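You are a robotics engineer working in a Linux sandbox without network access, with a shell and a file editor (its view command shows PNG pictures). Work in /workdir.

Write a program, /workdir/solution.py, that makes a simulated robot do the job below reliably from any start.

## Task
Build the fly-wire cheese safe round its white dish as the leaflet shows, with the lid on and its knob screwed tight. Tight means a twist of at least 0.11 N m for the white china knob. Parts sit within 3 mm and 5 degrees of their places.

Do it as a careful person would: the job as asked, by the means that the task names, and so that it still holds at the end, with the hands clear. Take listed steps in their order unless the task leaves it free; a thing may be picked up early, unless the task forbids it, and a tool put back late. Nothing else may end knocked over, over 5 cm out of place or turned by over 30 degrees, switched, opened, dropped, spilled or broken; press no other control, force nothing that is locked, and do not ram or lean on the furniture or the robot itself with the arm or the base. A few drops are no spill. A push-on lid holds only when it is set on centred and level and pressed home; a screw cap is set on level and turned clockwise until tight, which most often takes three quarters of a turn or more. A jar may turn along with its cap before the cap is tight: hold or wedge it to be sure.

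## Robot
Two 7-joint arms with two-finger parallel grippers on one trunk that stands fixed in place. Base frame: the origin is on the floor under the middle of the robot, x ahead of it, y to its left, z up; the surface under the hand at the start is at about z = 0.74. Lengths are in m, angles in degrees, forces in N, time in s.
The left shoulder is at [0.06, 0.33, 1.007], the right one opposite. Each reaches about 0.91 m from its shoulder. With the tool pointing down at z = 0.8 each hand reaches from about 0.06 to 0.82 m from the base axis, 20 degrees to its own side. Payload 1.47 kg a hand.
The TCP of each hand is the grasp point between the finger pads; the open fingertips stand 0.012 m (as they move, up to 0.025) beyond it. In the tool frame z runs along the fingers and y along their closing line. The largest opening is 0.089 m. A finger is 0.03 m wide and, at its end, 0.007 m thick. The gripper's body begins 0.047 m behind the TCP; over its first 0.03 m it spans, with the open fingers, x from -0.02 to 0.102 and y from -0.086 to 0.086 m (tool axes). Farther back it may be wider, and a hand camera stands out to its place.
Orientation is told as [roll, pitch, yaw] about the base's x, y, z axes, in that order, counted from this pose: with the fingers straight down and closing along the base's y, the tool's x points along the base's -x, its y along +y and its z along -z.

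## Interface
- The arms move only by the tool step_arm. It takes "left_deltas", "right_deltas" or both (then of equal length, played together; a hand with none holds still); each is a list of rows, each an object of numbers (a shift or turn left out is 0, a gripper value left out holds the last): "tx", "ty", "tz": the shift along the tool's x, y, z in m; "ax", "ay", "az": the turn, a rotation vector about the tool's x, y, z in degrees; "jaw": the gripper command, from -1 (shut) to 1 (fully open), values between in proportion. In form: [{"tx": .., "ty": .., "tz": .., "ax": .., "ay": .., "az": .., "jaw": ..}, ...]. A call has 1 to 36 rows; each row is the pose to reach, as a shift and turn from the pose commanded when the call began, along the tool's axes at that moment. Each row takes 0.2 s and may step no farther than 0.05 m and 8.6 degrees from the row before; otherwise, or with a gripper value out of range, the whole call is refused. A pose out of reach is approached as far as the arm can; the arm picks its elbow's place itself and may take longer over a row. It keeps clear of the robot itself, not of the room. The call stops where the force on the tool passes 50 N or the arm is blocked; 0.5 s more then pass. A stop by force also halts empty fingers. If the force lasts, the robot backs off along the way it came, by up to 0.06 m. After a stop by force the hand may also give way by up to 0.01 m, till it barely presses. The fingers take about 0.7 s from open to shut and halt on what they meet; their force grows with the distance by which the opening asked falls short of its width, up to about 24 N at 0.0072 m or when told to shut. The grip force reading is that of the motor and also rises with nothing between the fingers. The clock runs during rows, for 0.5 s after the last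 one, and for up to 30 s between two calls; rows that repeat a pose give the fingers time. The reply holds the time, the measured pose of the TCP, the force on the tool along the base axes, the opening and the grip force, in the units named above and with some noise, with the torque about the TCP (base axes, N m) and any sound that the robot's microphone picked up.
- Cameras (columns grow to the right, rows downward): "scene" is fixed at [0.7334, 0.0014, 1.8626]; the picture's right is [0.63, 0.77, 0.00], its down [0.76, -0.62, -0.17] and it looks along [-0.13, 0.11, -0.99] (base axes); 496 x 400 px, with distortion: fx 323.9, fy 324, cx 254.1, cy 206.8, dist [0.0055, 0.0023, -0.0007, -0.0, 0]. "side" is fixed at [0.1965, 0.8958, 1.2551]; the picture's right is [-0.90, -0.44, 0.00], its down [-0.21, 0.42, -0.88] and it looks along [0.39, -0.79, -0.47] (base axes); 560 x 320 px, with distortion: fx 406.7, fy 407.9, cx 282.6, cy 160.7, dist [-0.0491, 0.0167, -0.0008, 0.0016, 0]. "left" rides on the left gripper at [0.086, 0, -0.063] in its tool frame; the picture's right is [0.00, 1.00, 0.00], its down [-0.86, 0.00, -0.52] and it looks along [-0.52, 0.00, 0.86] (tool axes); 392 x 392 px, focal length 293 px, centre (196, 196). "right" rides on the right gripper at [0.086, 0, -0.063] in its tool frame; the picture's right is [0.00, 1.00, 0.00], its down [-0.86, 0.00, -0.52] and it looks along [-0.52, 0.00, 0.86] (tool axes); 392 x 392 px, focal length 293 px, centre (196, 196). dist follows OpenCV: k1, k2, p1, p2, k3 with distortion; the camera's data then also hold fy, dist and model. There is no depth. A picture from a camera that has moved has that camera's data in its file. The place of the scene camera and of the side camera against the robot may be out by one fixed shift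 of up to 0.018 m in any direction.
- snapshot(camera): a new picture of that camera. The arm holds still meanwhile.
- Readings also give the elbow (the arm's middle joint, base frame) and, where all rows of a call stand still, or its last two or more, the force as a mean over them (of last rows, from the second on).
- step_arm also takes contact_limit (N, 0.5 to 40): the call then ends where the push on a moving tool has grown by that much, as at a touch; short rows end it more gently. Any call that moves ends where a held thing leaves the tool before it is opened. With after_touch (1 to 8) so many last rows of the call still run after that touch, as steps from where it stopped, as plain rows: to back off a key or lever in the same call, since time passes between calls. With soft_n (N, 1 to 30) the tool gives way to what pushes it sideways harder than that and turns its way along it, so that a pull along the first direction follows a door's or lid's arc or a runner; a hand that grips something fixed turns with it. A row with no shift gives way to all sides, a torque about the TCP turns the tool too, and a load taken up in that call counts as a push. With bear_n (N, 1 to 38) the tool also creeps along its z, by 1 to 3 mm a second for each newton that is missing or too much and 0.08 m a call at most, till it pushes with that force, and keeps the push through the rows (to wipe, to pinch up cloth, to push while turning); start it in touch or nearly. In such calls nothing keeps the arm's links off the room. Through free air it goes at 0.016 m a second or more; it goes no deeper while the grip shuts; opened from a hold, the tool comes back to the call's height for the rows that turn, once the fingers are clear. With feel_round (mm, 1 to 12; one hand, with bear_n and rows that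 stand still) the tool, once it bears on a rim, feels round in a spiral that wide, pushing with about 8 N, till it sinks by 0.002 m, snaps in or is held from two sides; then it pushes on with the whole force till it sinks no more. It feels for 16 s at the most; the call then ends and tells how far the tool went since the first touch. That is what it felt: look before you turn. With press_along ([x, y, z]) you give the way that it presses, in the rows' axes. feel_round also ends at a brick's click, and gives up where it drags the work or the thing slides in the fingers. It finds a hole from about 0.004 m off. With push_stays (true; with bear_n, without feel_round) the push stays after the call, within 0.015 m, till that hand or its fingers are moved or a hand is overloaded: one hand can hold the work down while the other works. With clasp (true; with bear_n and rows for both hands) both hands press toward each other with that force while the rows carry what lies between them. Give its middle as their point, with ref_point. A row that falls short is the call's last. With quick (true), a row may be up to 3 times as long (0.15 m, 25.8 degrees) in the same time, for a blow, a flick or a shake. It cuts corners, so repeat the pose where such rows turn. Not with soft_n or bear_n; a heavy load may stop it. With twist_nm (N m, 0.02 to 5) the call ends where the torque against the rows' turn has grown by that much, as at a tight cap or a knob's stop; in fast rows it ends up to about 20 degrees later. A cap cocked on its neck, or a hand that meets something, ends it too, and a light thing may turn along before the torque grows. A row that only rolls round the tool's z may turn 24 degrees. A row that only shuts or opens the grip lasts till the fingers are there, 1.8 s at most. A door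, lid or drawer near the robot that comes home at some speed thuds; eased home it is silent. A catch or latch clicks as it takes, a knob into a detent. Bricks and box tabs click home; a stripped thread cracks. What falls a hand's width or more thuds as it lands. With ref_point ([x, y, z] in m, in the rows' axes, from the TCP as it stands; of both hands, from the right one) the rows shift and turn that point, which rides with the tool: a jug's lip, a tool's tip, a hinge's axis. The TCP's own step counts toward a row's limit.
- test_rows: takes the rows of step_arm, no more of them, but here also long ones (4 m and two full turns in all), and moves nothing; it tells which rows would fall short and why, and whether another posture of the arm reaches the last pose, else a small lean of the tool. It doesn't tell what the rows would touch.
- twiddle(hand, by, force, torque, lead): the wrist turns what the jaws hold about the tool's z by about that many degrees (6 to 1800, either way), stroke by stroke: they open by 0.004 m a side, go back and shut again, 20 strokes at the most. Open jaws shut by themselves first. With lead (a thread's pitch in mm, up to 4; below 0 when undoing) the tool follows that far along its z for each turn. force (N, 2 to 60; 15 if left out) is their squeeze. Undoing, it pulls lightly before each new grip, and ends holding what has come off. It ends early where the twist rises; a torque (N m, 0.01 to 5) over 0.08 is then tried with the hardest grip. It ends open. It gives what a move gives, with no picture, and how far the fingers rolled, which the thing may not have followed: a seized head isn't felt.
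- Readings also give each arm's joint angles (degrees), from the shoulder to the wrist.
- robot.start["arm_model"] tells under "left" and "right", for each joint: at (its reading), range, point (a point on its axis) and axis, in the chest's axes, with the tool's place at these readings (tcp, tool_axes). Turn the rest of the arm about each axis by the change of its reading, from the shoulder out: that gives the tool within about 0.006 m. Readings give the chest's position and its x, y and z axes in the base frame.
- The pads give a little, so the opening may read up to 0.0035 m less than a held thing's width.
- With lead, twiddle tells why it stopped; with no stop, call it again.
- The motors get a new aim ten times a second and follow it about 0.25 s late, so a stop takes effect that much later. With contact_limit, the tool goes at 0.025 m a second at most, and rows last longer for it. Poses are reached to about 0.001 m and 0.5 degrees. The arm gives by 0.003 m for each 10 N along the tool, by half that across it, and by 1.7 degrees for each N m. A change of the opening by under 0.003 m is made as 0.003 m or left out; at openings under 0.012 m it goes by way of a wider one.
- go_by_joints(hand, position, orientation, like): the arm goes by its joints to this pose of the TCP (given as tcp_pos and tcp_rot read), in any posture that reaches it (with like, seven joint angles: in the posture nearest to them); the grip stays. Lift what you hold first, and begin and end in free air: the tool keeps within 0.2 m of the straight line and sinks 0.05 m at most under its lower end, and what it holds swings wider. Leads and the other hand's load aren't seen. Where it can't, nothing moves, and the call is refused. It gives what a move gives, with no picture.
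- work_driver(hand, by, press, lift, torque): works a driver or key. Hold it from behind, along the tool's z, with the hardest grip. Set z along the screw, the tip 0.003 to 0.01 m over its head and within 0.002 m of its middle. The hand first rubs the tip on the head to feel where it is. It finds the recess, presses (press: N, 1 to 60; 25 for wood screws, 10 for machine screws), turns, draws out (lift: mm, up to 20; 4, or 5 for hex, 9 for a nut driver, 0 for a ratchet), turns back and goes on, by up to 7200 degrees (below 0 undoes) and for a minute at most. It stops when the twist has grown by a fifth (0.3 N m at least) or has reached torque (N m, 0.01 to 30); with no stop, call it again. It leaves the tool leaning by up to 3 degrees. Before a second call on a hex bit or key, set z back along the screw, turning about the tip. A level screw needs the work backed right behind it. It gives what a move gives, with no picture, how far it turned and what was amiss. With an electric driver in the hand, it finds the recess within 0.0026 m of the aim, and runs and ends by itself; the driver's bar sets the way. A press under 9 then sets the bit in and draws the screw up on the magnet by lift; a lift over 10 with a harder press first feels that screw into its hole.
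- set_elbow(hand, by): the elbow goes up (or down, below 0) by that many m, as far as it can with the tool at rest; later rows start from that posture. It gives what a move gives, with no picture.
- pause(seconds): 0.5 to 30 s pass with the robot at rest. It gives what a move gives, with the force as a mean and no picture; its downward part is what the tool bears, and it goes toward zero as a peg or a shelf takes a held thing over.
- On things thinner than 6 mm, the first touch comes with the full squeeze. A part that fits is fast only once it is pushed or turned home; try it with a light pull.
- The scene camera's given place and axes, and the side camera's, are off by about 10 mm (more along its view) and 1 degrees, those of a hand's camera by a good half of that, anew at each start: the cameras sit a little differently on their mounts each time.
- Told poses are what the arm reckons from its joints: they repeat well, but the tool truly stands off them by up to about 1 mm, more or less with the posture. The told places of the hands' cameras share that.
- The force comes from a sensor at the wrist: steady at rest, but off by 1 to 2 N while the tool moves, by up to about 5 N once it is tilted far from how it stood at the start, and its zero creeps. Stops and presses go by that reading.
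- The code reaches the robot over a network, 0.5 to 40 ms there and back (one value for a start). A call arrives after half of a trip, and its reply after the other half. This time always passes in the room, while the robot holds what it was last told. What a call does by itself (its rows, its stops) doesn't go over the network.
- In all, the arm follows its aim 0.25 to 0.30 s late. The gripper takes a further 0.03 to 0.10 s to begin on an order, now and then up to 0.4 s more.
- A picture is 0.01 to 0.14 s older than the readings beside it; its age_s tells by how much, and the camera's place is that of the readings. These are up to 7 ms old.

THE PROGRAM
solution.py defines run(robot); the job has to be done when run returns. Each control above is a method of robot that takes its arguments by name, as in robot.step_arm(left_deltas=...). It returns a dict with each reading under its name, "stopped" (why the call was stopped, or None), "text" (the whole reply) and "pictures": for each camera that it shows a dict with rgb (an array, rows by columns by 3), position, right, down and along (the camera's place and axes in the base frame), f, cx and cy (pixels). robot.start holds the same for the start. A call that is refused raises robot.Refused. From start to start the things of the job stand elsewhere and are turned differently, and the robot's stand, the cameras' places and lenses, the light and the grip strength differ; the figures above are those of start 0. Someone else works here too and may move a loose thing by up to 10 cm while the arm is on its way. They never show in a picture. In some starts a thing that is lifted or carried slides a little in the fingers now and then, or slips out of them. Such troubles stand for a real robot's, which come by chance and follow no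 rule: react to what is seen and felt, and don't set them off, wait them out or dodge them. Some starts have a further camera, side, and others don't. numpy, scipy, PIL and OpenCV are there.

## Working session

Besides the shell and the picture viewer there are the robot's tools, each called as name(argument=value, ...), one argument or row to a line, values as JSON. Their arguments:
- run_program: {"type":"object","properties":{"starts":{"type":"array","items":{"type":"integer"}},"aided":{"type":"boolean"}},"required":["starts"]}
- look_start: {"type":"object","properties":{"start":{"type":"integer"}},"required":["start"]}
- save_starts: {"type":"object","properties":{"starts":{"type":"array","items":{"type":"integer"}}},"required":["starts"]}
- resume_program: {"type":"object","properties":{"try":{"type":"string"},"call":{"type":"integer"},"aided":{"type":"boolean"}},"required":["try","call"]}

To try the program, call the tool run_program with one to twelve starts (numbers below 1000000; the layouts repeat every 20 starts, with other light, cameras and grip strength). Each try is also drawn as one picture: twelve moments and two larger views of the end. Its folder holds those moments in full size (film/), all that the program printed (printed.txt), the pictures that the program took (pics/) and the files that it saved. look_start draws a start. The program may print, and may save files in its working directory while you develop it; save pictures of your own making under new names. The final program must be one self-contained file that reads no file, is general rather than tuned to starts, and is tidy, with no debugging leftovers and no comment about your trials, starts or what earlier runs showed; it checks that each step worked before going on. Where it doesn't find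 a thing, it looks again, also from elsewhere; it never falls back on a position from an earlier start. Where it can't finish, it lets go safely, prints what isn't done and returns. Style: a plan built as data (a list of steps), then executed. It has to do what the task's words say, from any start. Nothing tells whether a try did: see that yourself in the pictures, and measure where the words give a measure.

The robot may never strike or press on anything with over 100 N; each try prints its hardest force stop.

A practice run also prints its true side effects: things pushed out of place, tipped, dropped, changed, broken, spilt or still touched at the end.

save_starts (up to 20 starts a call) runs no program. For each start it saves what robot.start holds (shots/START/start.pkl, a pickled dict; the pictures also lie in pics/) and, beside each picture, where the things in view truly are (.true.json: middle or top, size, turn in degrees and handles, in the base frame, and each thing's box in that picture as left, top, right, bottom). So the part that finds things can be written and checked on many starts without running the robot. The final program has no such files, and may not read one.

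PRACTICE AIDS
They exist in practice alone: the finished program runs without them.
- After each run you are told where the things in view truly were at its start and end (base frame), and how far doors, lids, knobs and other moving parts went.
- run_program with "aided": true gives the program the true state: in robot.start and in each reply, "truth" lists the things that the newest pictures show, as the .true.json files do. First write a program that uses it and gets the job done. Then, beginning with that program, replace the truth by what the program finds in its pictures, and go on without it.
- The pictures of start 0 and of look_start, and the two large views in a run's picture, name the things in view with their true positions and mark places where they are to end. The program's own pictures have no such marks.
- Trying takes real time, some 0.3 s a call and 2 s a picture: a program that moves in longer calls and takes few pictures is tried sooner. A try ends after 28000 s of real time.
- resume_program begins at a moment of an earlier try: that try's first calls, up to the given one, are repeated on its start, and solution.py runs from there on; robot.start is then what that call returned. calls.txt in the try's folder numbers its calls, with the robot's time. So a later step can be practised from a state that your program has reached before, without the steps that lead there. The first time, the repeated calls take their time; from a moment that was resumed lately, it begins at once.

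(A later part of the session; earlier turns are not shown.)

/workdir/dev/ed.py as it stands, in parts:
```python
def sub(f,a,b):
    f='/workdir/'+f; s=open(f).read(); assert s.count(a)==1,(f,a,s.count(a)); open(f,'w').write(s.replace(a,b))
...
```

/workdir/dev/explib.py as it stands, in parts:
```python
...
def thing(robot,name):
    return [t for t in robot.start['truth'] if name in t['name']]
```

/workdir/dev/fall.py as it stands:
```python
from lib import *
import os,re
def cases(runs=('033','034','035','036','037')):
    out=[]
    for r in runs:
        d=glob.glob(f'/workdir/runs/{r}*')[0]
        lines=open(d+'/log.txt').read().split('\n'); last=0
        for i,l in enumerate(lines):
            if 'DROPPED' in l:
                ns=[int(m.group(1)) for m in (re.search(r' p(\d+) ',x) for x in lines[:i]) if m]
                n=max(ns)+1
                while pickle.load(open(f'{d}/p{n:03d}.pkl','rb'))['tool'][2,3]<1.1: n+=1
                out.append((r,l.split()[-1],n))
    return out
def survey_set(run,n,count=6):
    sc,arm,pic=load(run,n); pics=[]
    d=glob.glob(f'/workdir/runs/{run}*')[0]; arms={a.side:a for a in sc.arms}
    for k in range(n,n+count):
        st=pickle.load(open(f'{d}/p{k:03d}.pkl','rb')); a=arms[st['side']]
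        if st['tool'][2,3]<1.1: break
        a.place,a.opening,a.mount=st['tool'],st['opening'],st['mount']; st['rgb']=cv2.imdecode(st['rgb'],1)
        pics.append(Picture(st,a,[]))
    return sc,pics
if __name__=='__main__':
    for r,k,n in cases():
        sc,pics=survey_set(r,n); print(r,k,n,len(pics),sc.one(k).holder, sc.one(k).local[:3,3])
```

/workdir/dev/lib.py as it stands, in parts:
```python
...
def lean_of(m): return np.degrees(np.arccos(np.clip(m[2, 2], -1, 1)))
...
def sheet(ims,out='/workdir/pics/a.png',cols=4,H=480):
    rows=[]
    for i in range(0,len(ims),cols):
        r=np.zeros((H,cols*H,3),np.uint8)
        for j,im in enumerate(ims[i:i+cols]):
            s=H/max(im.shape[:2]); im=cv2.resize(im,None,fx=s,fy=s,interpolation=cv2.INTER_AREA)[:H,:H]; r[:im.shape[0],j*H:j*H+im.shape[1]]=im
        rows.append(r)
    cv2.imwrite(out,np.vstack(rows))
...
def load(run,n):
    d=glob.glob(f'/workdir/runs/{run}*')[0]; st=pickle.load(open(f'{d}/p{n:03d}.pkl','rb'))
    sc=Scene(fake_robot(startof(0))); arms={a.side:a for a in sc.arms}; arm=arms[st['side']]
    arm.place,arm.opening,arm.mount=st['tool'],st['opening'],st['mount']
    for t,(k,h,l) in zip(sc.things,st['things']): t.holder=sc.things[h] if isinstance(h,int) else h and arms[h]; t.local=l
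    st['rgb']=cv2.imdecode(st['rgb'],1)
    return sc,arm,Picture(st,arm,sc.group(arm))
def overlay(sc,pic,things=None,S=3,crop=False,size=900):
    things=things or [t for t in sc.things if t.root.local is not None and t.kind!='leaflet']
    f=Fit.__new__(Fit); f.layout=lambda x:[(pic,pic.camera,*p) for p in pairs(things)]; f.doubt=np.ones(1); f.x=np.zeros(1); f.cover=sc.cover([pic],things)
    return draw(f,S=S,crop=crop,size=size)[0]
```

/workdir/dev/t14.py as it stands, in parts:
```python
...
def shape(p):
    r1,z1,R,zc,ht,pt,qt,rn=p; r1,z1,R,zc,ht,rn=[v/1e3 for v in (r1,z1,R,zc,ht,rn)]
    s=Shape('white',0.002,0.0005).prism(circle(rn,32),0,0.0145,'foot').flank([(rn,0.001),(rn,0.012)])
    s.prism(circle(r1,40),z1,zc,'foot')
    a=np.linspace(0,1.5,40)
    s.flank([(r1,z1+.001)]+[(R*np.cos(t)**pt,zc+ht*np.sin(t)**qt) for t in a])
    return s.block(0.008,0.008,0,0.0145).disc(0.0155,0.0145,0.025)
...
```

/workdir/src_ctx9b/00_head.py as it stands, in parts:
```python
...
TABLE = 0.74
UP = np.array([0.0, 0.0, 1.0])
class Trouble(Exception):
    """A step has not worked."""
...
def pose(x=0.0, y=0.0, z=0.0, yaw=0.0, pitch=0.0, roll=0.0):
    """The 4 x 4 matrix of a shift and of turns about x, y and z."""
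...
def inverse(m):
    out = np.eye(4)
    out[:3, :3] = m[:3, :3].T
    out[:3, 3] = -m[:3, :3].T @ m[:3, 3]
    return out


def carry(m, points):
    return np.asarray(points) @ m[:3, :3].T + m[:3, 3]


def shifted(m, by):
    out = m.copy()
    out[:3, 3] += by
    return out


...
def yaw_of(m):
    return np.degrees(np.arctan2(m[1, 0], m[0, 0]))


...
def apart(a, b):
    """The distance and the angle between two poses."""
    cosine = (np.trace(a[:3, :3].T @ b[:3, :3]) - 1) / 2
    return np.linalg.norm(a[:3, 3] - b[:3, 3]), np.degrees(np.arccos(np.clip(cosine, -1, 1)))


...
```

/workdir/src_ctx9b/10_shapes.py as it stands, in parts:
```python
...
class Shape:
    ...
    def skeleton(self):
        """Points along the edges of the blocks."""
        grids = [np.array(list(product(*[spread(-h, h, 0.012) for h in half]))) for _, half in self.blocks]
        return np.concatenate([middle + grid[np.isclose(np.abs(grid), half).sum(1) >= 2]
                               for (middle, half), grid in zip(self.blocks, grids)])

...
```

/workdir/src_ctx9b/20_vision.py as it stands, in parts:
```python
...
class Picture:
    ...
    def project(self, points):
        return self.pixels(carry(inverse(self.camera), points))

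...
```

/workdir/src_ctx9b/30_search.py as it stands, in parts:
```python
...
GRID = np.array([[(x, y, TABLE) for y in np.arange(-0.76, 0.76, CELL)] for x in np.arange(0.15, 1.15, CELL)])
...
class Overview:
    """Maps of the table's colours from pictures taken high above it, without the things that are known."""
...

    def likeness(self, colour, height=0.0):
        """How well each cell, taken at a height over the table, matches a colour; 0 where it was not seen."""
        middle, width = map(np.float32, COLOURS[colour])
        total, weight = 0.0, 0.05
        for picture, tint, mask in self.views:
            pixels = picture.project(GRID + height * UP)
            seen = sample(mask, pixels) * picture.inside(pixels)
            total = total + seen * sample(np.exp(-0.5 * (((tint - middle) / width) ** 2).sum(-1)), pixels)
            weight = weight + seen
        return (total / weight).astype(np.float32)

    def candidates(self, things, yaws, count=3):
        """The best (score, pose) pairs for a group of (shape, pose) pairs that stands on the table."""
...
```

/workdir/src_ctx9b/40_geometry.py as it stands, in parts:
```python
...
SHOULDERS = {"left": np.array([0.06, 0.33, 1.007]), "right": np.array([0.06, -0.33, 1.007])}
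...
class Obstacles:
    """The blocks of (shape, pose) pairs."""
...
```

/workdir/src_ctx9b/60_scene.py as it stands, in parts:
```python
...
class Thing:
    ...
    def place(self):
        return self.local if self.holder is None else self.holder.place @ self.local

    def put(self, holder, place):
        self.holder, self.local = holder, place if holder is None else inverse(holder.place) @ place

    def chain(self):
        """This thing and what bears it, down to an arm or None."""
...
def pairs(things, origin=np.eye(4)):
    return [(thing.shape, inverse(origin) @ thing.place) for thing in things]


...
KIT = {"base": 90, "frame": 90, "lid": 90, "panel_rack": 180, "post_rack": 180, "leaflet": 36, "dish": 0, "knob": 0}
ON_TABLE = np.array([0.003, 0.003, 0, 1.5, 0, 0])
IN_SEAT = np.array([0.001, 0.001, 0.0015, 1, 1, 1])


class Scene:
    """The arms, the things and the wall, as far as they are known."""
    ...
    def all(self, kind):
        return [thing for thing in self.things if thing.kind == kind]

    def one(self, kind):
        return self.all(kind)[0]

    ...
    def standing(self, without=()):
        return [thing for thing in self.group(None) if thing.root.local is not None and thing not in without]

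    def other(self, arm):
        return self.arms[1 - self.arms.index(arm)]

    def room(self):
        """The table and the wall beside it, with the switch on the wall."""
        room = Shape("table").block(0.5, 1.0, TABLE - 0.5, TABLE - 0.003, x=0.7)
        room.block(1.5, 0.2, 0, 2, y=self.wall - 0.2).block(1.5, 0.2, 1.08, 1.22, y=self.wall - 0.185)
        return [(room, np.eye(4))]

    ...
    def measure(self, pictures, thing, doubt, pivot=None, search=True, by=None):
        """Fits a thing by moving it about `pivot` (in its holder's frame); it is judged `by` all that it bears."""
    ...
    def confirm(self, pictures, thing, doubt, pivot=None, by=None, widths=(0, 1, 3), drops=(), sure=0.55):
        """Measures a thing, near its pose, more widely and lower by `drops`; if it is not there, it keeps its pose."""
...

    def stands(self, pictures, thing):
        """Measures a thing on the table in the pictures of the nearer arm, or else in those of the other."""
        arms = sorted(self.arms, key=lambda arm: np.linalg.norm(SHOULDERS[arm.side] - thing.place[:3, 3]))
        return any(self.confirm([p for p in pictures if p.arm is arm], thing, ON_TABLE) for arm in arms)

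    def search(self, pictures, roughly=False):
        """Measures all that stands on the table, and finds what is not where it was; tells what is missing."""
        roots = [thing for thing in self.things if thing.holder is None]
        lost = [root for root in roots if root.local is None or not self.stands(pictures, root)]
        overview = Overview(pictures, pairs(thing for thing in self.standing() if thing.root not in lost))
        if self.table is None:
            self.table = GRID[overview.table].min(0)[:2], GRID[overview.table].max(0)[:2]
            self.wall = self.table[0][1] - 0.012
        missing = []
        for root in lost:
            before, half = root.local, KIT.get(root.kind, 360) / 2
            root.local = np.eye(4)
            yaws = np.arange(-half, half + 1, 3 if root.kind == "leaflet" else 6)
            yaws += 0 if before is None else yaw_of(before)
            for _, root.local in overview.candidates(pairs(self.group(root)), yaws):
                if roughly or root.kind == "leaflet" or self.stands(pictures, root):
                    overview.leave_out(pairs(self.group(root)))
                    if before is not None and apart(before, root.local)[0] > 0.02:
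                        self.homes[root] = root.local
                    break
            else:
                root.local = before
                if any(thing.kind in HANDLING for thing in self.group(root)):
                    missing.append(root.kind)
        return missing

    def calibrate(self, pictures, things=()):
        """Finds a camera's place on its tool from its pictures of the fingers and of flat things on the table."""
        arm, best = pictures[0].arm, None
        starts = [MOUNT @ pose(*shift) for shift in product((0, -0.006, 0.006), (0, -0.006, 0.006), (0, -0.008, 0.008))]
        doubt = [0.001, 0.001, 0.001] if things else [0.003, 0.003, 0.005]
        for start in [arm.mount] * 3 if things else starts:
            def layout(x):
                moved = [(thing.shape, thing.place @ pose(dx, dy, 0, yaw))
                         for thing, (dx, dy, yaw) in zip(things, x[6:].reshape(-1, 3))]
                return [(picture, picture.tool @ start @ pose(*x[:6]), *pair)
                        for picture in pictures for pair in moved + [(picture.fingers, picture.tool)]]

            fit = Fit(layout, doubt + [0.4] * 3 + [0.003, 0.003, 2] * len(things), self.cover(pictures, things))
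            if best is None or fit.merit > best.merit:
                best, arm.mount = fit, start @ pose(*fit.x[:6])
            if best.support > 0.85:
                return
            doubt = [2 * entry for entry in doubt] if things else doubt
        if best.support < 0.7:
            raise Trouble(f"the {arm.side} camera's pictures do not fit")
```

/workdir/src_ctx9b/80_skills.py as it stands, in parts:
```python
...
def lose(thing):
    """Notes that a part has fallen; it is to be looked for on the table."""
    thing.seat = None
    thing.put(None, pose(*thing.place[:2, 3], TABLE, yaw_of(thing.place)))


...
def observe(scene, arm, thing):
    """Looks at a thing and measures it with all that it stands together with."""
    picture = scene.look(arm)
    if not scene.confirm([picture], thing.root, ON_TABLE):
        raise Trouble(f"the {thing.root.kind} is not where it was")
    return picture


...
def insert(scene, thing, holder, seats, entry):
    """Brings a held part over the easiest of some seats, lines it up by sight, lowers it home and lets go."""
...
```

View /workdir/pics/a.png

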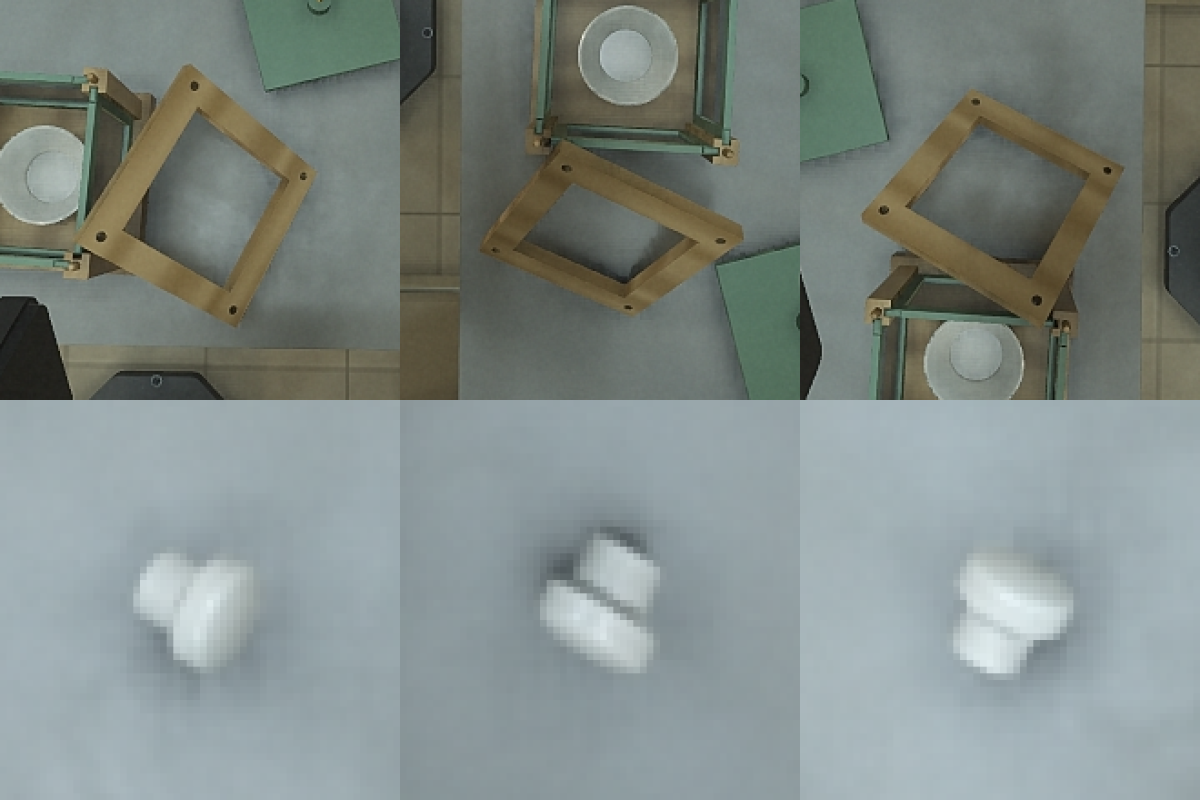

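```bash
cd /workdir/dev; cat > fall3.py <<'EOF'
from fall import *
FALLEN=np.array([0.005,0.005,0.006,4,5,5])
def p6(m): return np.r_[(m[:3, 3]-TABLE*UP) * 1e3, yaw_of(m), lean_of(m)].round(1)
for r,k,n in cases():
    if len(sys.argv)>1 and k not in sys.argv[1:]: continue
    sc,pics=survey_set(r,n); thing=sc.one(k); t0=time.time()
    for root in [t for t in sc.things if t.holder is None and t is not thing and t.kind!='leaflet']:
        keep=thing.local; thing.local=None
        if not sc.stands(pics,root): print('  lost',root.kind)
        thing.local=keep
    others=sc.standing([thing])
    ov=Overview(pics,pairs(t for t in others if t.shape.colour in (thing.shape.colour,"paper"))); around=Obstacles(pairs(others)+sc.room())
    pts=thing.shape.skeleton(); mid=pose(*pts.mean(0))
    gaps=lambda places: around.gaps(np.array([carry(p,pts) for p in places]),0.0)
    half=KIT[k]/2; yaws=np.arange(-half,half+1,6)
    S=sorted([c for level in np.arange(0,0.16,0.025) for c in ov.candidates([(thing.shape,pose(z=level))],yaws)],key=lambda c:-c[0])
    print(r,k,'t',round(time.time()-t0,1)); res=[]
    for lean,step in ((0,360),(20,45),(40,45),(70,30)):
        for (s,spot),heading in product(S[:3],range(0,360,step)):
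            turned=spot@pose(yaw=heading,pitch=lean)@pose(yaw=-heading)@inverse(mid)
            places=[shifted(turned,z*UP) for z in np.arange(0,0.2,0.004)]
            p=thing.local=places[np.argmax(gaps(places)>0)]
            arm=min(sc.arms,key=lambda a:np.linalg.norm(SHOULDERS[a.side]-p[:3,3]))
            P=[q for q in pics if q.arm is arm]
            f=sc.measure(P,thing,FALLEN); a=f.support
            f=sc.measure(P,thing,FALLEN/2)
            res.append((f.support,f'   {s:.2f} {lean} {heading} {p6(p)} -> {a:.2f} {f.support:.2f}/{f.count} {p6(thing.local)} gap {gaps([thing.local])[0]*1e3:.1f}'))
        if max(res)[0]>0.8: break
    for _,l in sorted(res)[::-1][:4]: print(l)
    print('  t',round(time.time()-t0,1))
EOF
python3 fall3.py
```

```text
033 dish t 2.4
   0.25 0 0 [614.   36.   24.4   0.    0. ] -> 0.92 0.92/191 [615.   27.3  20.9  -0.    1.2] gap -1.7
   0.29 0 0 [614.   32.   24.4   0.    0. ] -> 0.92 0.92/191 [614.9  27.3  20.9  -0.    1.2] gap -1.7
   0.26 0 0 [618.   32.   24.4   0.    0. ] -> 0.92 0.92/191 [615.   27.3  20.9  -0.    1.2] gap -1.7
  t 2.9
034 dish t 2.2
   0.31 0 0 [546.  188.  112.4   0.    0. ] -> 0.95 0.95/164 [547.3 188.6 103.9   0.    2.9] gap -2.8
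   0.28 0 0 [550.  184.  112.4   0.    0. ] -> 0.95 0.95/163 [547.3 188.6 103.9   0.    2.9] gap -2.8
   0.29 0 0 [562.  188.  112.4   0.    0. ] -> 0.95 0.95/163 [547.3 188.6 103.9  -0.    2.9] gap -2.8
  t 2.6
035 dish t 2.2
   0.54 0 0 [646.  264.   12.4   0.    0. ] -> 0.88 0.88/182 [648.  262.4   3.5   0.    6.4] gap -4.1
   0.50 0 0 [642.  260.   12.4   0.    0. ] -> 0.88 0.88/178 [648.  262.4   3.6   0.    6.4] gap -4.0
   0.45 0 0 [642.  260.   12.4   0.    0. ] -> 0.88 0.88/178 [648.  262.4   3.6   0.    6.4] gap -4.0
  t 2.6
035 frame t 2.5
   0.16 40 315 [ 581.5 -203.5   74.6  -31.5   40. ] -> 0.92 0.92/932 [ 577.  -211.9   65.5  -26.9   38.2] gap -1.3
   0.15 40 315 [ 581.5 -199.5   74.6  -31.5   40. ] -> 0.59 0.92/932 [ 577.  -211.9   65.5  -26.9   38.3] gap -1.3
   0.15 40 270 [ 588.  -208.    90.6  -27.    40. ] -> 0.61 0.61/932 [ 588.4 -195.5   80.   -27.    38.2] gap -1.1
   0.15 40 315 [ 584.6 -207.7   74.6  -19.5   40. ] -> 0.42 0.59/932 [ 582.  -204.7   71.1  -27.3   36.8] gap -0.9
  t 18.0
036 dish t 2.5
   0.49 0 0 [ 462.  -152.    24.4    0.     0. ] -> 1.00 1.00/156 [ 457.6 -153.5   22.7   -0.     1.3] gap 0.0
   0.45 0 0 [ 458.  -156.    24.4    0.     0. ] -> 1.00 1.00/156 [ 457.6 -153.5   22.7   -0.     1.3] gap 0.0
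   0.43 0 0 [ 466.  -152.    24.4    0.     0. ] -> 1.00 1.00/156 [ 457.6 -153.5   22.7    0.     1.3] gap 0.0
  t 3.0
037 dish t 2.3
   0.54 0 0 [618.  376.    0.4   0.    0. ] -> 0.86 0.87/142 [619.4 377.5  -0.8   0.    0.6] gap 1.9
   0.46 0 0 [614.  364.    0.4   0.    0. ] -> 0.86 0.86/142 [619.4 377.5  -0.7   0.    0.6] gap 2.0
   0.49 0 0 [618.  368.    0.4   0.    0. ] -> 0.85 0.86/142 [619.4 377.5  -0.7   0.    0.7] gap 1.9
  t 2.7
037 frame t 2.6
   0.66 0 0 [ 546. -312.    1.    3.    0.] -> 1.00 1.00/670 [ 544.5 -313.3    0.9    5.9    0.1] gap 3.6
   0.50 0 0 [ 546. -304.    1.    3.    0.] -> 1.00 1.00/670 [ 544.5 -313.3    0.9    5.9    0.1] gap 3.6
   0.39 0 0 [ 546. -300.    1.    9.    0.] -> 1.00 1.00/670 [ 544.5 -313.3    0.9    5.9    0.1] gap 3.6
  t 3.4
037 lid t 2.5
   0.70 0 0 [ 718.  -204.    18.3   -9.     0. ] -> 0.86 0.87/415 [ 727.6 -206.7   -1.7   -6.1    1.8] gap -1.1
   0.80 0 0 [ 726.  -208.    -1.7   -9.     0. ] -> 0.86 0.86/415 [ 727.6 -206.7   -1.6   -6.1    1.8] gap -0.9
   0.64 0 0 [ 710.  -204.   134.3   -3.     0. ] -> 0.24 0.24/392 [ 707.  -206.7  127.7   -6.     5.6] gap -3.8
  t 3.2
037 knob t 2.1
   0.40 40 135 [ 661.3 -295.3    7.7    7.5   40. ] -> 0.76 0.78/69 [ 664.3 -301.6    3.6    5.1   32.4] gap 0.5
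   0.45 40 135 [ 665.3 -299.3    7.7    7.5   40. ] -> 0.79 0.76/72 [ 664.1 -301.7    4.     5.2   33. ] gap 0.8
   0.40 20 315 [ 650.1 -284.1    0.9    1.8   20. ] -> 0.69 0.75/109 [ 651.4 -287.3   -5.4    0.7   16.4] gap -5.5
   0.45 70 330 [ 644.9 -284.4   10.5   29.4   70. ] -> 0.70 0.74/337 [ 644.1 -278.     9.8   12.6   66.1] gap 2.5
  t 15.4
```

```bash
cd /workdir/dev; cat > fall4.py <<'EOF'
from fall import *
sc,pics=survey_set('037',96); thing=sc.one('knob'); P=pics[3:]
mid=pose(z=0.016); res=[]
def p6(m): return np.r_[(carry(m,[0,0,0.0147])-TABLE*UP) * 1e3, np.degrees(np.arctan2(m[1,2],m[0,2])), lean_of(m)].round(1)
for heading in range(0,360,30):
    thing.local=pose(0.658,-0.292,TABLE+0.0155,heading,72)@inverse(mid)
    for d in ([0.003,0.003,0.002,0,3,8],[0.0015,0.0015,0.001,0,2,4]):
        f=sc.measure(P,thing,d,pivot=thing.local@mid)
    print(heading,f'{f.support:.2f}/{f.count} near {f.nearness:.2f}',p6(thing.local)); res.append((f.support,heading,thing.local))
thing.local=max(res)[2]
ims=[overlay(sc,p,[thing],S=8,crop=True) for p in P]; sheet(ims,cols=3,H=330)
EOF
python3 fall4.py
```

```text
0 0.62/362 near 0.83 [ 655.5 -295.3   16.4   -2.1   70.7]
30 0.65/366 near 0.85 [ 655.  -295.2   17.3   -0.3   71.4]
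60 0.54/319 near 0.73 [ 657.9 -293.5   14.4   51.4   74.5]
90 0.63/275 near 0.79 [ 654.7 -295.5   20.6  105.9   76.4]
120 0.57/233 near 0.74 [ 656.2 -296.    16.5  110.    68.7]
150 0.59/250 near 0.75 [ 658.7 -292.7   14.8  157.8   75.1]
180 0.57/219 near 0.72 [ 659.6 -292.2   15.5  169.1   67.6]
210 0.58/337 near 0.75 [ 659.2 -292.4   18.3 -134.5   81.9]
240 0.61/345 near 0.89 [ 657.7 -293.7   15.3 -116.2   83.4]
270 0.59/313 near 0.73 [ 658.  -292.9   16.6 -105.8   74.7]
300 0.70/329 near 0.80 [ 652.8 -288.3   14.5  -55.3   67.2]
330 0.61/350 near 0.80 [ 654.  -291.2   11.9  -35.3   66.8]
```

View /workdir/pics/a.png

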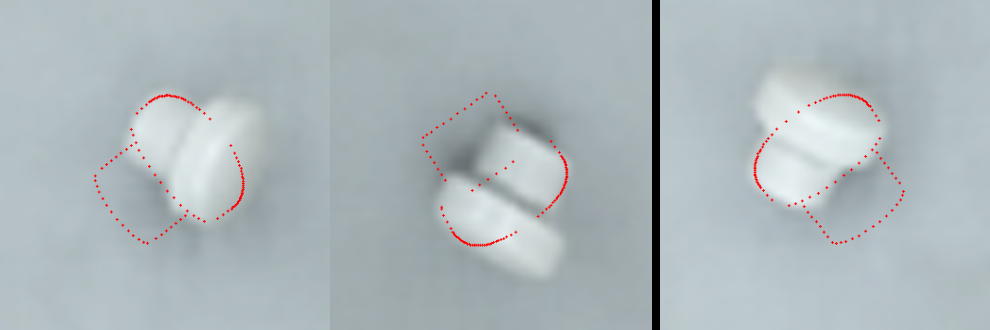

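```bash
cd /workdir; for d in runs/02[1-8]_*; do if grep -q "slipped out" $d/printed.txt 2>/dev/null; then echo "== $d"; cut -c1-110 $d/printed.txt | head -6; grep -B4 -m1 "slipped out" $d/log.txt | cut -c1-150; fi; done 2>/dev/null | head -120
```

```text
== runs/021_start63
put the lid on: the lid has slipped out of the fingers
The cheese safe is built and its knob is tight.
== runs/024_start75
put the lid on: the lid has slipped out of the fingers
set the knob on its stud: the right arm was stopped on its way
The cheese safe is built and its knob is tight.
== runs/024_start87
set the top frame on the pegs: the frame has slipped out of the fingers
set the top frame on the pegs: the frame is not where it was
The cheese safe is built and its knob is tight.
== runs/025_start103
stand post 2 in the base: the post has slipped out of the fingers
stand post 2 in the base: not found: post
stand post 2 in the base: not found: post
stand post 2 in the base: not found: post
Not done: stand post 2 in the base; stand post 3 in the base; stand post 4 in the base; see that the panels ar
160    p20 post_rack 0.95/326 [-0.1 -0.4 -0.1]
167    p21 post_rack 0.97/248 [0.2 0.1 0. ]
172   take post left tilt 0 w=19.9 at [451.3 200.2] q=[ 22.  -2.  -3. 138.  -0.  44. -69.]
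178    stop l stopped (left hand): the held thing left the tool; the commanded pose  [ 491.2  289.7 1196. ] F [ 1.9 -1.  -2.1] heard: thud, thud
178   insert RAISED Trouble('the post has slipped out of the fingers')
== runs/025_start77
put the dish into the recess: the dish has slipped out of the fingers
put the lid on: the base is not where it was
The cheese safe is built and its knob is tight.
87    p10 dish@hand 0.58/53 [-0.2  0.4 -3.8 -0.8 -3.8 -9.1]
87    p10 dish@hand 0.26/53 [-3.8  1.1 -3.5  2.4 -1.   0. ]
87   measure_in_hand dish True p10 [  -0.1   34.2   52.7 -165.1   -0.     0. ]
89    stop l stopped (left hand): the held thing left the tool; the commanded pose  [685.1 349.8 868.7] F [-0.3 -0.1 -6.8]
89   insert RAISED Trouble('the dish has slipped out of the fingers')
== runs/025_start84
slide panel 2 into the grooves: the panel has slipped out of the fingers
The cheese safe is built and its knob is tight.
310    p36 panel_rack 0.75/449 [-0.6 -1.  -0. ]
310    p36 panel_rack 0.76/449 [-0.6 -1.  -0. ]
316   take panel left tilt 0 w=5.5 at [481.6  46.7] q=[ 32.  15.   1. 119.  -0.  46. 125.]
321    stop l stopped (left hand): the held thing left the tool; the commanded pose  [ 485.1    5.4 1016.6] F [ 0.7 -0.5  0.3] heard: thud
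321   insert RAISED Trouble('the panel has slipped out of the fingers')
== runs/026_start79
put the dish into the recess: the dish was not gripped
set the top frame on the pegs: the frame has slipped out of the fingers
The cheese safe is built and its knob is tight.
== runs/026_start92
set the base within reach: no free spot was found for the frame
set the base within reach: the right arm was stopped on its way
set the base within reach: the right arm was stopped on its way
set the base within reach: the frame has slipped out of the fingers
Not done: set the base within reach; put the dish into the recess; stand post 1 in the base; stand post 2 in t
69   survey RAISED Trouble('the right arm was stopped on its way')
73    stop r stopped (right hand): the force on the tool passed its limit at 52 N ( [ 419.1 -476.3 1214.7] F [ 1.5  4.6 -1.8]
73   survey RAISED Trouble('the right arm was stopped on its way')
76    stop r stopped (right hand): the force on the tool passed its limit at 56 N ( [ 405.1 -483.7 1227.2] F [-0.8 -2.2 -0.6]
76   survey RAISED Trouble('the frame has slipped out of the fingers')
== runs/028_start109
put the dish into the recess: the dish has slipped out of the fingers
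The cheese safe is built and its knob is tight.
== runs/028_start114
put the lid on: the lid has slipped out of the fingers
The cheese safe is built and its knob is tight.
```

```bash
cd /workdir; grep -A60 -m1 "slipped out" runs/025_start84/log.txt | grep -v "base\|lid\|frame\|dish\|knob\|post" | cut -c1-150 | head -30; grep -n "lose\|\.rack" src/*.py | cut -c1-160
```

```text
321   insert RAISED Trouble('the panel has slipped out of the fingers')
354    p37 panel_rack 0.87/1218 [-0.6  0.4  0.1]
354    p37 panel_rack 0.88/1218 [-0.6  0.4  0.1]
354    p37 panel_rack 0.88/1218 [-0.6  0.4  0.1]
354    p40 panel 0.18/353 [-0.6 -0.5  0. ]
354    p40 panel 0.22/336 [-0.1 -4.7 -0.9]
354    p40 panel 0.30/464 [14.4 10.7 12.9]
354    p37 panel 0.37/320 [ 2.6 -0.8  0.8]
354    p37 panel 0.37/304 [ 2.5 -1.1  1.8]
354    p37 panel 0.51/333 [15.3 -3.1 11.6]
354    p40 panel 0.21/414 [ 1.3  0.6 -0.6]
354    p40 panel 0.23/460 [-11.  -2.  -1.]
354    p40 panel 0.24/527 [-17.7 -16.6   6.1]
354    p37 panel 0.37/268 [ 1.7 -1.9  0.7]
354    p37 panel 0.42/301 [ 0.9 -2.8 -0.4]
354    p37 panel 0.43/324 [12.4 -5.5  4.7]
354    p40 panel 0.13/416 [-2.  -0.6  0.3]
354    p40 panel 0.25/431 [-2.1  3.9  5.8]
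354    p40 panel 0.30/464 [ -9.9 -12.    7. ]
354    p37 panel 0.35/279 [1.6 0.8 0.2]
354    p37 panel 0.32/276 [1.6 1.6 0.6]
354    p37 panel 0.53/328 [7.7 3.7 5.5]
354    p37 panel 0.47/289 [-0.8 -0.2  1.1]
354    p37 panel 0.46/290 [-0.6 -0.2  1.2]
354    p37 panel 0.69/370 [-3.6  6.5  6.7]
354   survey 
368    p43 panel 0.19/185 [ 0.6 -0.9 -0.1]
368    p43 panel 0.55/193 [ 6.1 -2.4  0.2]
368    p43 panel 0.55/193 [ 6.1 -2.4  0.2]
371    p44 panel 0.53/185 [ 0.2 -0.3 -0.3]
src/10_shapes.py:78:        return np.concatenate([middle + grid[np.isclose(np.abs(grid), half).sum(1) >= 2]
src/55_parts.py:6:    `pinches` are the tool's poses, in the part's frame, at the point that the pads close on; the TCP is
src/60_scene.py:8:        self.rack, self.seat = holder, None
src/80_skills.py:35:def lose(thing):
src/80_skills.py:44:        lose(thing)
src/80_skills.py:110:    """Grips a thing as `chooser` proposes, once a close look has shown it to be where it is expected."""
src/80_skills.py:146:    if slid > 0.009 and not thing.rack:
src/80_skills.py:162:    drops = np.arange(0.006, 0.031 if thing.rack else 0.019, 0.006)
src/80_skills.py:183:def line_up(scene, thing, guides, close):
src/80_skills.py:188:    if not (close or scene.confirm([picture], root, ON_TABLE) or scene.confirm([picture], root, ON_TABLE, by=guides)):
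src/80_skills.py:231:        line_up(scene, thing, guides, close=False)
src/80_skills.py:235:            line_up(scene, thing, guides, close=True)
src/80_skills.py:274:        lose(thing)
src/80_skills.py:300:    if thing.rack:
src/80_skills.py:301:        taken = [other.local for other in scene.all(thing.kind) if other.holder is thing.rack]
src/80_skills.py:304:        insert(scene, thing, thing.rack, seats, RACK_ENTRY)
src/90_plan.py:12:        if np.allclose(places[i], base.place):
src/90_plan.py:31:    if np.isfinite(costs.min()) and not np.allclose(places[costs.argmin()], rack.place):
src/90_plan.py:63:    thing = next((thing for thing in loose if thing.holder is not thing.rack), loose[0])
```

```bash
cd /workdir; cp -r src src_ctx10a; python3 - <<'EOF'
import sys; sys.path.insert(0,'dev')
from ed import *
sub('src/30_search.py','''    def likeness(self, colour, height=0.0):
        """How well each cell, taken at a height over the table, matches a colour; 0 where it was not seen."""''',
'''    def likeness(self, colour, height=0.0, points=GRID):
        """How well each cell, taken at a height over the table, matches a colour; 0 where it was not seen."""''')
sub('src/30_search.py','pixels = picture.project(GRID + height * UP)','pixels = picture.project(points + height * UP)')
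EOF
cd dev; cat > fall4.py <<'EOF'
from fall import *
sc,pics=survey_set('037',96); thing=sc.one('knob'); P=pics[3:]
ov=Overview(pics,pairs(t for t in sc.standing([thing]) if t.shape.colour in (thing.shape.colour,"paper")))
pts=thing.shape.skeleton(); mid=pose(*pts.mean(0)); res=[]; print(pts.mean(0),len(pts))
FALLEN=np.array([0.005,0.005,0.006,4,5,5])
def p6(m): return np.r_[(carry(m,[0,0,0.0147])-TABLE*UP) * 1e3, np.degrees(np.arctan2(m[1,2],m[0,2])), lean_of(m)].round(1)
for lean,heading in [(0,0)]+list(product((40,80),range(0,360,45))):
    thing.local=pose(0.658,-0.292,TABLE+0.0165,heading,lean)@inverse(mid)
    for d in (FALLEN/2,FALLEN/2):
        f=sc.measure(P,thing,d,pivot=thing.local@mid)
    c=ov.likeness('white',0,carry(thing.local,pts)[None]).mean()
    print(lean,heading,f'{f.support:.2f}/{f.count} near {f.nearness:.2f} col {c:.2f}',p6(thing.local)); res.append((f.support+c,heading,thing.local))
thing.local=max(res)[2]
ims=[overlay(sc,p,[thing],S=8,crop=True) for p in P]; sheet(ims,cols=3,H=330)
EOF
python3 fall4.py
```

```text
[ 0.     -0.      0.0161] 68
0 0 0.61/57 near 0.77 col 0.47 [ 655.2 -292.1   10.6  132.2    0.9]
40 0 0.61/199 near 0.73 col 0.54 [ 654.  -294.8   17.9   -1.6   40.2]
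40 45 0.56/166 near 0.69 col 0.54 [ 657.6 -291.9   19.1   49.7   40.8]
40 90 0.61/114 near 0.78 col 0.46 [ 654.5 -290.7   11.2   89.4   37.5]
40 135 0.79/80 near 0.88 col 0.54 [ 658.6 -296.4   14.6  134.9   35.8]
40 180 0.61/115 near 0.76 col 0.52 [ 659.  -290.8   20.3 -178.8   38.7]
40 225 0.65/139 near 0.81 col 0.51 [ 659.1 -294.7   11.9 -133.    35.4]
40 270 0.51/196 near 0.62 col 0.52 [ 656.9 -291.    17.7  -97.6   40.9]
40 315 0.63/208 near 0.78 col 0.49 [ 653.  -289.8   11.7  -43.3   40.1]
80 0 0.67/354 near 0.81 col 0.59 [ 655.7 -295.4   16.    -5.    79.7]
80 45 0.58/355 near 0.77 col 0.52 [ 657.6 -292.9   15.7   46.2   85.5]
80 90 0.60/351 near 0.76 col 0.49 [ 653.2 -292.    16.8   77.9   87.6]
80 135 0.67/265 near 0.74 col 0.56 [ 658.6 -297.2   19.4  132.1   78.5]
80 180 0.56/283 near 0.66 col 0.51 [ 666.2 -295.1   17.3  176.4   79.1]
80 225 0.60/325 near 0.73 col 0.53 [ 659.3 -292.1   19.  -134.2   85.1]
80 270 0.59/323 near 0.72 col 0.53 [ 657.6 -292.1   16.8 -100.    76. ]
80 315 0.73/321 near 0.82 col 0.53 [ 652.4 -288.3   16.2  -50.7   88.2]
```

```bash
cd /workdir; cp src_ctx10a/30_search.py src/30_search.py; python3 - <<'EOF'
import sys; sys.path.insert(0,'dev')
from ed import *
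f='src/60_scene.py'
sub(f,'''        self.rack, self.seat = holder, None
''','''        self.rack, self.seat, self.fallen = holder, None, False
''')
sub(f,'''        self.holder, self.local = holder, place if holder is None else inverse(holder.place) @ place
''','''        self.holder, self.local = holder, place if holder is None else inverse(holder.place) @ place
        self.fallen = False
''')
sub(f,'''IN_SEAT = np.array([0.001, 0.001, 0.0015, 1, 1, 1])
''','''IN_SEAT = np.array([0.001, 0.001, 0.0015, 1, 1, 1])
ASKEW = np.array([0.0025, 0.0025, 0.003, 2, 2.5, 2.5])
''')
sub(f,'''    def stands(self, pictures, thing):
        """Measures a thing on the table in the pictures of the nearer arm, or else in those of the other."""
        arms = sorted(self.arms, key=lambda arm: np.linalg.norm(SHOULDERS[arm.side] - thing.place[:3, 3]))
        return any(self.confirm([p for p in pictures if p.arm is arm], thing, ON_TABLE) for arm in arms)
''','''    def by_arm(self, pictures, thing):
        """The pictures of the arm that is nearer to a thing, and those of the other."""
        arms = sorted(self.arms, key=lambda arm: np.linalg.norm(SHOULDERS[arm.side] - thing.place[:3, 3]))
        return [[picture for picture in pictures if picture.arm is arm] for arm in arms]

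    def stands(self, pictures, thing):
        return any(self.confirm(views, thing, ON_TABLE) for views in self.by_arm(pictures, thing))
''')
sub(f,'''        roots = [thing for thing in self.things if thing.holder is None]
        lost = [root''','''        roots = [thing for thing in self.things if thing.holder is None and not thing.fallen]
        lost = [root''')
sub(f,'''            before, half = root.local, KIT.get(root.kind, 360) / 2
            root.local = np.eye(4)
''','''            before, half = root.local, KIT.get(root.kind, 360) / 2
            root.local = np.eye(4)
''')
sub(f,'''                    missing.append(root.kind)
        return missing
''','''                    missing.append(root.kind)
        return missing + [thing.kind for thing in self.things if thing.fallen and not self.find_fallen(pictures, thing)]

    def find_fallen(self, pictures, thing):
        """Looks for a fallen part, which may also lie on other things or lean on them; tells if it is found."""
        others, points, half = self.standing([thing]), thing.shape.skeleton(), KIT.get(thing.kind, 360) / 2
        alike = [other for other in others if other.shape.colour in (thing.shape.colour, "paper")]
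        overview = Overview(pictures, pairs(alike))
        around = Obstacles(pairs(other for other in others if other is not thing.rack) + self.room())
        sightings = [sighting for level in np.arange(0, 0.16, 0.025)
                     for sighting in overview.candidates([(thing.shape, pose(z=level))], np.arange(-half, half + 1, 6))]
        spots = [spot for _, spot in sorted(sightings, key=lambda sighting: -sighting[0])[:4]]
        best, found = 0.0, thing.local
        for (lean, heading), spot in product([(0, 0), *product((20, 40), range(0, 360, 45))], spots):
            if lean and best > 0.8:
                break
            start = spot @ pose(yaw=heading, pitch=lean) @ pose(yaw=-heading) @ pose(*-points.mean(0))
            rises = np.arange(0, 0.2, 0.004)[:, None] * UP
            thing.local = shifted(start, rises[np.argmax(around.gaps(carry(start, points) + rises[:, None], 0) > 0)])
            for doubt in (2 * ASKEW, ASKEW):
                fit = self.measure(self.by_arm(pictures, thing)[0], thing, doubt)
            rests = abs(around.gaps(carry(thing.local, points)[None], 0)[0]) < 0.008
            if rests and fit.count > 30 and fit.support > max(best, 0.65):
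                best, found = fit.support, thing.local
        thing.local, level = found, pose(*found[:2, 3], TABLE, yaw_of(found))
        if best and np.less(apart(found, level), (0.003, 3)).all():
            thing.put(None, level)
        return best > 0
''')
f='src/80_skills.py'
sub(f,'''    """Notes that a part has fallen; it is to be looked for on the table."""
    thing.seat = None
    thing.put(None, pose(*thing.place[:2, 3], TABLE, yaw_of(thing.place)))
''','''    """Notes that a part has fallen and is to be looked for."""
    thing.put(None, pose(*thing.place[:2, 3], TABLE, yaw_of(thing.place)))
    thing.seat, thing.fallen = None, True
''')
sub(f,'''    if not scene.confirm([picture], thing.root, ON_TABLE):
        raise Trouble(f"the {thing.root.kind} is not where it was")
    return picture''','''    if not scene.confirm([picture], thing.root, ASKEW if thing.fallen else ON_TABLE):
        raise Trouble(f"the {thing.root.kind} is not where it was")
    return picture''')
EOF
cd dev; cat > fall5.py <<'EOF'
from fall import *
def p6(m): return np.r_[(m[:3, 3]-TABLE*UP) * 1e3, yaw_of(m), lean_of(m)].round(1)
C=cases()+[('025_start84','panel',37),('025_start103','post',22),('028_start109','dish',0),('028_start114','lid',0),('026_start79','frame',0),('025_start77','dish',0)]
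_m=Scene.measure; best=[]
def measure(self,p,t,d,*a,**k):
    f=_m(self,p,t,d,*a,**k)
    if t.fallen: best.append((round(f.support,2),f.count))
    return f
Scene.measure=measure
for r,k,n in C:
    if len(sys.argv)>1 and k not in sys.argv[1:]: continue
    if n==0:
        d=glob.glob(f'/workdir/runs/{r}*')[0]; n=7
        while pickle.load(open(f'{d}/p{n:03d}.pkl','rb'))['tool'][2,3]<1.15 or not any(kk==k and h is None for kk,h,l in pickle.load(open(f'{d}/p{n:03d}.pkl','rb'))['things']): n+=1
    sc,pics=survey_set(r,n); thing=next(t for t in sc.all(k) if t.holder is None); thing.fallen=True; t0=time.time(); best.clear()
    miss=sc.search(pics); print(r,k,n,len(pics),miss,p6(thing.local),thing.fallen,max(best),len(best),'t',round(time.time()-t0,1))
EOF
python3 fall5.py
```

```text
033 dish 11 6 [] [615.   27.3  20.9  -0.    1.2] True (np.float32(0.92), 191) 8 t 4.9
034 dish 9 6 [] [547.3 188.6 103.9   0.    2.9] True (np.float32(0.95), 165) 8 t 4.6
035 dish 11 6 [] [648.  262.4   3.5   0.    6.4] True (np.float32(0.88), 182) 8 t 4.6
035 frame 70 6 [] [ 577.  -211.9   65.5  -26.9   38.2] True (np.float32(0.92), 932) 128 t 27.5
036 dish 9 6 [] [ 457.6 -153.5   22.7   -0.     1.3] True (np.float32(1.0), 156) 8 t 5.1
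037 dish 13 6 [] [619.4 377.5   0.    0.    0. ] False (np.float32(0.87), 142) 8 t 4.7
037 frame 70 6 [] [ 544.5 -313.3    0.     5.9    0. ] False (np.float32(1.0), 670) 8 t 6.0
037 lid 83 6 [] [ 727.6 -206.7    0.    -6.1    0. ] False (np.float32(0.87), 415) 8 t 5.6
037 knob 96 6 [] [ 664.3 -301.6    3.6    5.1   32.4] True (np.float32(0.79), 76) 136 t 12.6
025_start84 panel 37 6 [] [479.2  25.8  15.8 -93.8  14.3] True (np.float32(0.83), 388) 136 t 24.7
025_start103 post 22 6 ['post'] [540.8 300.8   0.  102.2   0. ] True (np.float32(0.43), 221) 136 t 19.3
028_start109 dish 10 6 [] [729.6 338.6   0.    0.    0. ] False (np.float32(0.91), 163) 8 t 4.5
028_start114 lid 62 6 [] [ 569.8 -346.8   -2.3   -4.4    5.2] True (np.float32(0.92), 466) 8 t 3.9
026_start79 frame 8 6 [] [ 566.9 -197.2    0.    -0.6    0. ] False (np.float32(1.0), 639) 8 t 5.8
025_start77 dish 11 6 [] [717.2 346.8   0.    0.9   0. ] False (np.float32(0.81), 156) 136 t 15.5
```

```bash
cd /workdir; python3 - <<'EOF'
import sys; sys.path.insert(0,'dev')
from ed import *
f='src/60_scene.py'
sub(f,'''        thing.local, level = found, pose(*found[:2, 3], TABLE, yaw_of(found))
        if best and np.less(apart(found, level), (0.003, 3)).all():
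            thing.put(None, level)
        return best > 0
''','''        thing.local = pose(*found[:2, 3], TABLE, yaw_of(found))
        if best and self.measure(self.by_arm(pictures, thing)[0], thing, ON_TABLE).support > best - 0.06:
            thing.fallen = False
        else:
            thing.local = found
        return best > 0
''')
EOF
cd dev; sed -i 's/max(best),len(best)/"best %.2f flat %.2f"%(max(best)[0],best[-1][0]),len(best)/' fall5.py; python3 fall5.py dish lid frame; grep -i "lid" ../runs/028_start114/log.txt | tail -40 | head -24 | cut -c1-140
```

```text
033 dish 11 6 [] [615.   27.3  20.9  -0.    1.2] True best 0.92 flat 0.51 9 t 5.6
034 dish 9 6 [] [547.3 188.6 103.9   0.    2.9] True best 0.95 flat 0.36 9 t 5.1
035 dish 11 6 [] [648.  262.4   3.5   0.    6.4] True best 0.88 flat 0.74 9 t 5.3
035 frame 70 6 [] [ 577.  -211.9   65.5  -26.9   38.2] True best 0.92 flat 0.30 129 t 30.3
036 dish 9 6 [] [ 457.6 -153.5   22.7   -0.     1.3] True best 1.00 flat 0.65 9 t 5.4
037 dish 13 6 [] [619.1 377.4   0.    0.    0. ] False best 0.87 flat 0.85 9 t 5.1
037 frame 70 6 [] [ 544.4 -313.5    0.     5.9    0. ] False best 1.00 flat 1.00 9 t 6.4
037 lid 83 6 [] [ 727.3 -206.5    0.    -5.8    0. ] False best 0.87 flat 0.84 9 t 5.9
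028_start109 dish 10 6 [] [729.6 338.6  -0.6   0.    1. ] True best 0.91 flat 0.85 9 t 5.0
028_start114 lid 62 6 [] [ 569.8 -346.8   -2.3   -4.4    5.2] True best 0.92 flat 0.65 9 t 4.5
026_start79 frame 8 6 [] [ 566.8 -197.2    0.    -0.6    0. ] False best 1.00 flat 1.00 9 t 6.7
025_start77 dish 11 6 [] [715.8 345.9   0.    0.9   0. ] False best 0.81 flat 0.75 137 t 16.6
33    p4 lid 0.71/462 [ 0.2  0.6 -1.5]
33    p4 lid 0.70/462 [ 0.2  0.7 -1.6]
261 == slide panel 1 into the grooves
299 == slide panel 2 into the grooves
336 == slide panel 3 into the grooves
372 == slide panel 4 into the grooves
442 == put the lid on
449    p61 lid 0.77/150 [-0.2  0.9  0.4]
449    p61 lid 0.77/150 [-0.2  0.9  0.4]
449    p61 lid 0.77/150 [-0.2  1.   0.4]
454   take lid right tilt 0 w=24.0 at [ 570.2 -346.4] q=[ -3.  24.   2. 119.  -1.  37.   3.]
490    p65 lid 0.66/464 [-0.1 -1.1 -0.5]
490    p65 lid 0.66/464 [-0.1 -1.  -0.5]
490    p65 lid 0.65/464 [-0.1 -1.1 -0.5]
490 == put the lid on
497    p68 lid 0.76/151 [-0.   1.3  0.2]
497    p68 lid 0.74/151 [-0.   1.3  0.2]
497    p68 lid 0.76/151 [-0.   1.3  0.2]
502   take lid right tilt 0 w=24.0 at [ 570.  -346.2] q=[ -2.  24.   1. 119.  -0.  38.   3.]
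504    p69 lid@hand 0.93/82 [-0.   0.  -0.7 -0.2 -0.1  0. ]
504    p69 lid@hand 0.93/82 [-0.   0.  -0.6 -0.2 -0.1  0. ]
504    p69 lid@hand 0.93/82 [-0.   0.  -0.7 -0.2 -0.1  0. ]
504    p69 lid@hand 0.93/82 [ 0.   0.  -6.6 -0.2 -0.1  0. ]
504    p69 lid@hand 0.29/118 [-2.  -0.1  0.6 -0.2 -0.4  0. ]
```

```bash
cd /workdir; python3 - <<'EOF'
import sys; sys.path.insert(0,'dev')
from ed import *
f='src/60_scene.py'
sub(f,'''        thing.local = pose(*found[:2, 3], TABLE, yaw_of(found))
        if best and self.measure(self.by_arm(pictures, thing)[0], thing, ON_TABLE).support > best - 0.06:
            thing.fallen = False
        else:
            thing.local = found
        return best > 0
''','''        thing.local = found
        if best and Obstacles(pairs(others)).gaps(carry(found, points)[None], 0)[0] > 0.005:
            thing.put(None, pose(*found[:2, 3], TABLE, yaw_of(found)))
            return self.stands(pictures, thing)
        return best > 0
''')
EOF
cd dev; python3 fall5.py; sed -n '/def search/,/def calibrate/p' ../src/60_scene.py
```

```text
033 dish 11 6 [] [615.   27.3  20.9  -0.    1.2] True best 0.92 flat 0.32 8 t 5.4
034 dish 9 6 [] [547.3 188.6 103.9   0.    2.9] True best 0.95 flat 0.29 8 t 5.1
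035 dish 11 6 [] [648.  262.4   3.5   0.    6.4] True best 0.88 flat 0.88 8 t 4.9
035 frame 70 6 [] [ 577.  -211.9   65.5  -26.9   38.2] True best 0.92 flat 0.92 128 t 28.8
036 dish 9 6 [] [ 457.6 -153.5   22.7   -0.     1.3] True best 1.00 flat 0.32 8 t 5.3
037 dish 13 6 [] [619.1 377.4   0.    0.    0. ] False best 0.87 flat 0.86 8 t 5.0
037 frame 70 6 [] [ 544.4 -313.5    0.     5.9    0. ] False best 1.00 flat 0.46 8 t 6.0
037 lid 83 6 [] [ 727.6 -206.7   -1.7   -6.1    1.8] True best 0.87 flat 0.21 8 t 5.5
037 knob 96 6 [] [ 664.7 -299.     0.     5.1    0. ] False best 0.79 flat 0.66 136 t 13.0
025_start84 panel 37 6 [] [479.2  25.8  15.8 -93.8  14.3] True best 0.83 flat 0.42 136 t 24.7
025_start103 post 22 6 ['post'] [540.8 300.8   0.  102.2   0. ] True best 0.43 flat 0.19 136 t 21.7
028_start109 dish 10 6 [] [728.9 338.2   0.    0.    0. ] False best 0.91 flat 0.31 8 t 5.4
028_start114 lid 62 6 [] [ 569.9 -347.5    0.    -4.4    0. ] False best 0.92 flat 0.92 8 t 4.5
026_start79 frame 8 6 [] [ 566.8 -197.2    0.    -0.6    0. ] False best 1.00 flat 0.44 8 t 6.6
025_start77 dish 11 6 [] [715.8 345.9   0.    0.9   0. ] False best 0.81 flat 0.44 136 t 16.9
    def search(self, pictures, roughly=False):
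        """Measures all that stands on the table, and finds what is not where it was; tells what is missing."""
        roots = [thing for thing in self.things if thing.holder is None and not thing.fallen]
        lost = [root for root in roots if root.local is None or not self.stands(pictures, root)]
        overview = Overview(pictures, pairs(thing for thing in self.standing() if thing.root not in lost))
        if self.table is None:
            self.table = GRID[overview.table].min(0)[:2], GRID[overview.table].max(0)[:2]
            self.wall = self.table[0][1] - 0.012
        missing = []
        for root in lost:
            before, half = root.local, KIT.get(root.kind, 360) / 2
            root.local = np.eye(4)
            yaws = np.arange(-half, half + 1, 3 if root.kind == "leaflet" else 6)
            yaws += 0 if before is None else yaw_of(before)
            for _, root.local in overview.candidates(pairs(self.group(root)), yaws):
                if roughly or root.kind == "leaflet" or self.stands(pictures, root):
                    overview.leave_out(pairs(self.group(root)))
                    if before is not None and apart(before, root.local)[0] > 0.02:
                        self.homes[root] = root.local
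                    break
            else:
                root.local = before
                if any(thing.kind in HANDLING for thing in self.group(root)):
                    missing.append(root.kind)
        return missing + [thing.kind for thing in self.things if thing.fallen and not self.find_fallen(pictures, thing)]

    def find_fallen(self, pictures, thing):
        """Looks for a fallen part, which may also lie on other things or lean on them; tells if it is found."""
        others, points, half = self.standing([thing]), thing.shape.skeleton(), KIT.get(thing.kind, 360) / 2
        alike = [other for other in others if other.shape.colour in (thing.shape.colour, "paper")]
        overview = Overview(pictures, pairs(alike))
        around = Obstacles(pairs(other for other in others if other is not thing.rack) + self.room())
        sightings = [sighting for level in np.arange(0, 0.16, 0.025)
                     for sighting in overview.candidates([(thing.shape, pose(z=level))], np.arange(-half, half + 1, 6))]
        spots = [spot for _, spot in sorted(sightings, key=lambda sighting: -sighting[0])[:4]]
        best, found = 0.0, thing.local
        for (lean, heading), spot in product([(0, 0), *product((20, 40), range(0, 360, 45))], spots):
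            if lean and best > 0.8:
                break
            start = spot @ pose(yaw=heading, pitch=lean) @ pose(yaw=-heading) @ pose(*-points.mean(0))
            rises = np.arange(0, 0.2, 0.004)[:, None] * UP
            thing.local = shifted(start, rises[np.argmax(around.gaps(carry(start, points) + rises[:, None], 0) > 0)])
            for doubt in (2 * ASKEW, ASKEW):
                fit = self.measure(self.by_arm(pictures, thing)[0], thing, doubt)
            rests = abs(around.gaps(carry(thing.local, points)[None], 0)[0]) < 0.008
            if rests and fit.count > 30 and fit.support > max(best, 0.65):
                best, found = fit.support, thing.local
        thing.local = found
        if best and Obstacles(pairs(others)).gaps(carry(found, points)[None], 0)[0] > 0.005:
            thing.put(None, pose(*found[:2, 3], TABLE, yaw_of(found)))
            return self.stands(pictures, thing)
        return best > 0

    def calibrate(self, pictures, things=()):
```

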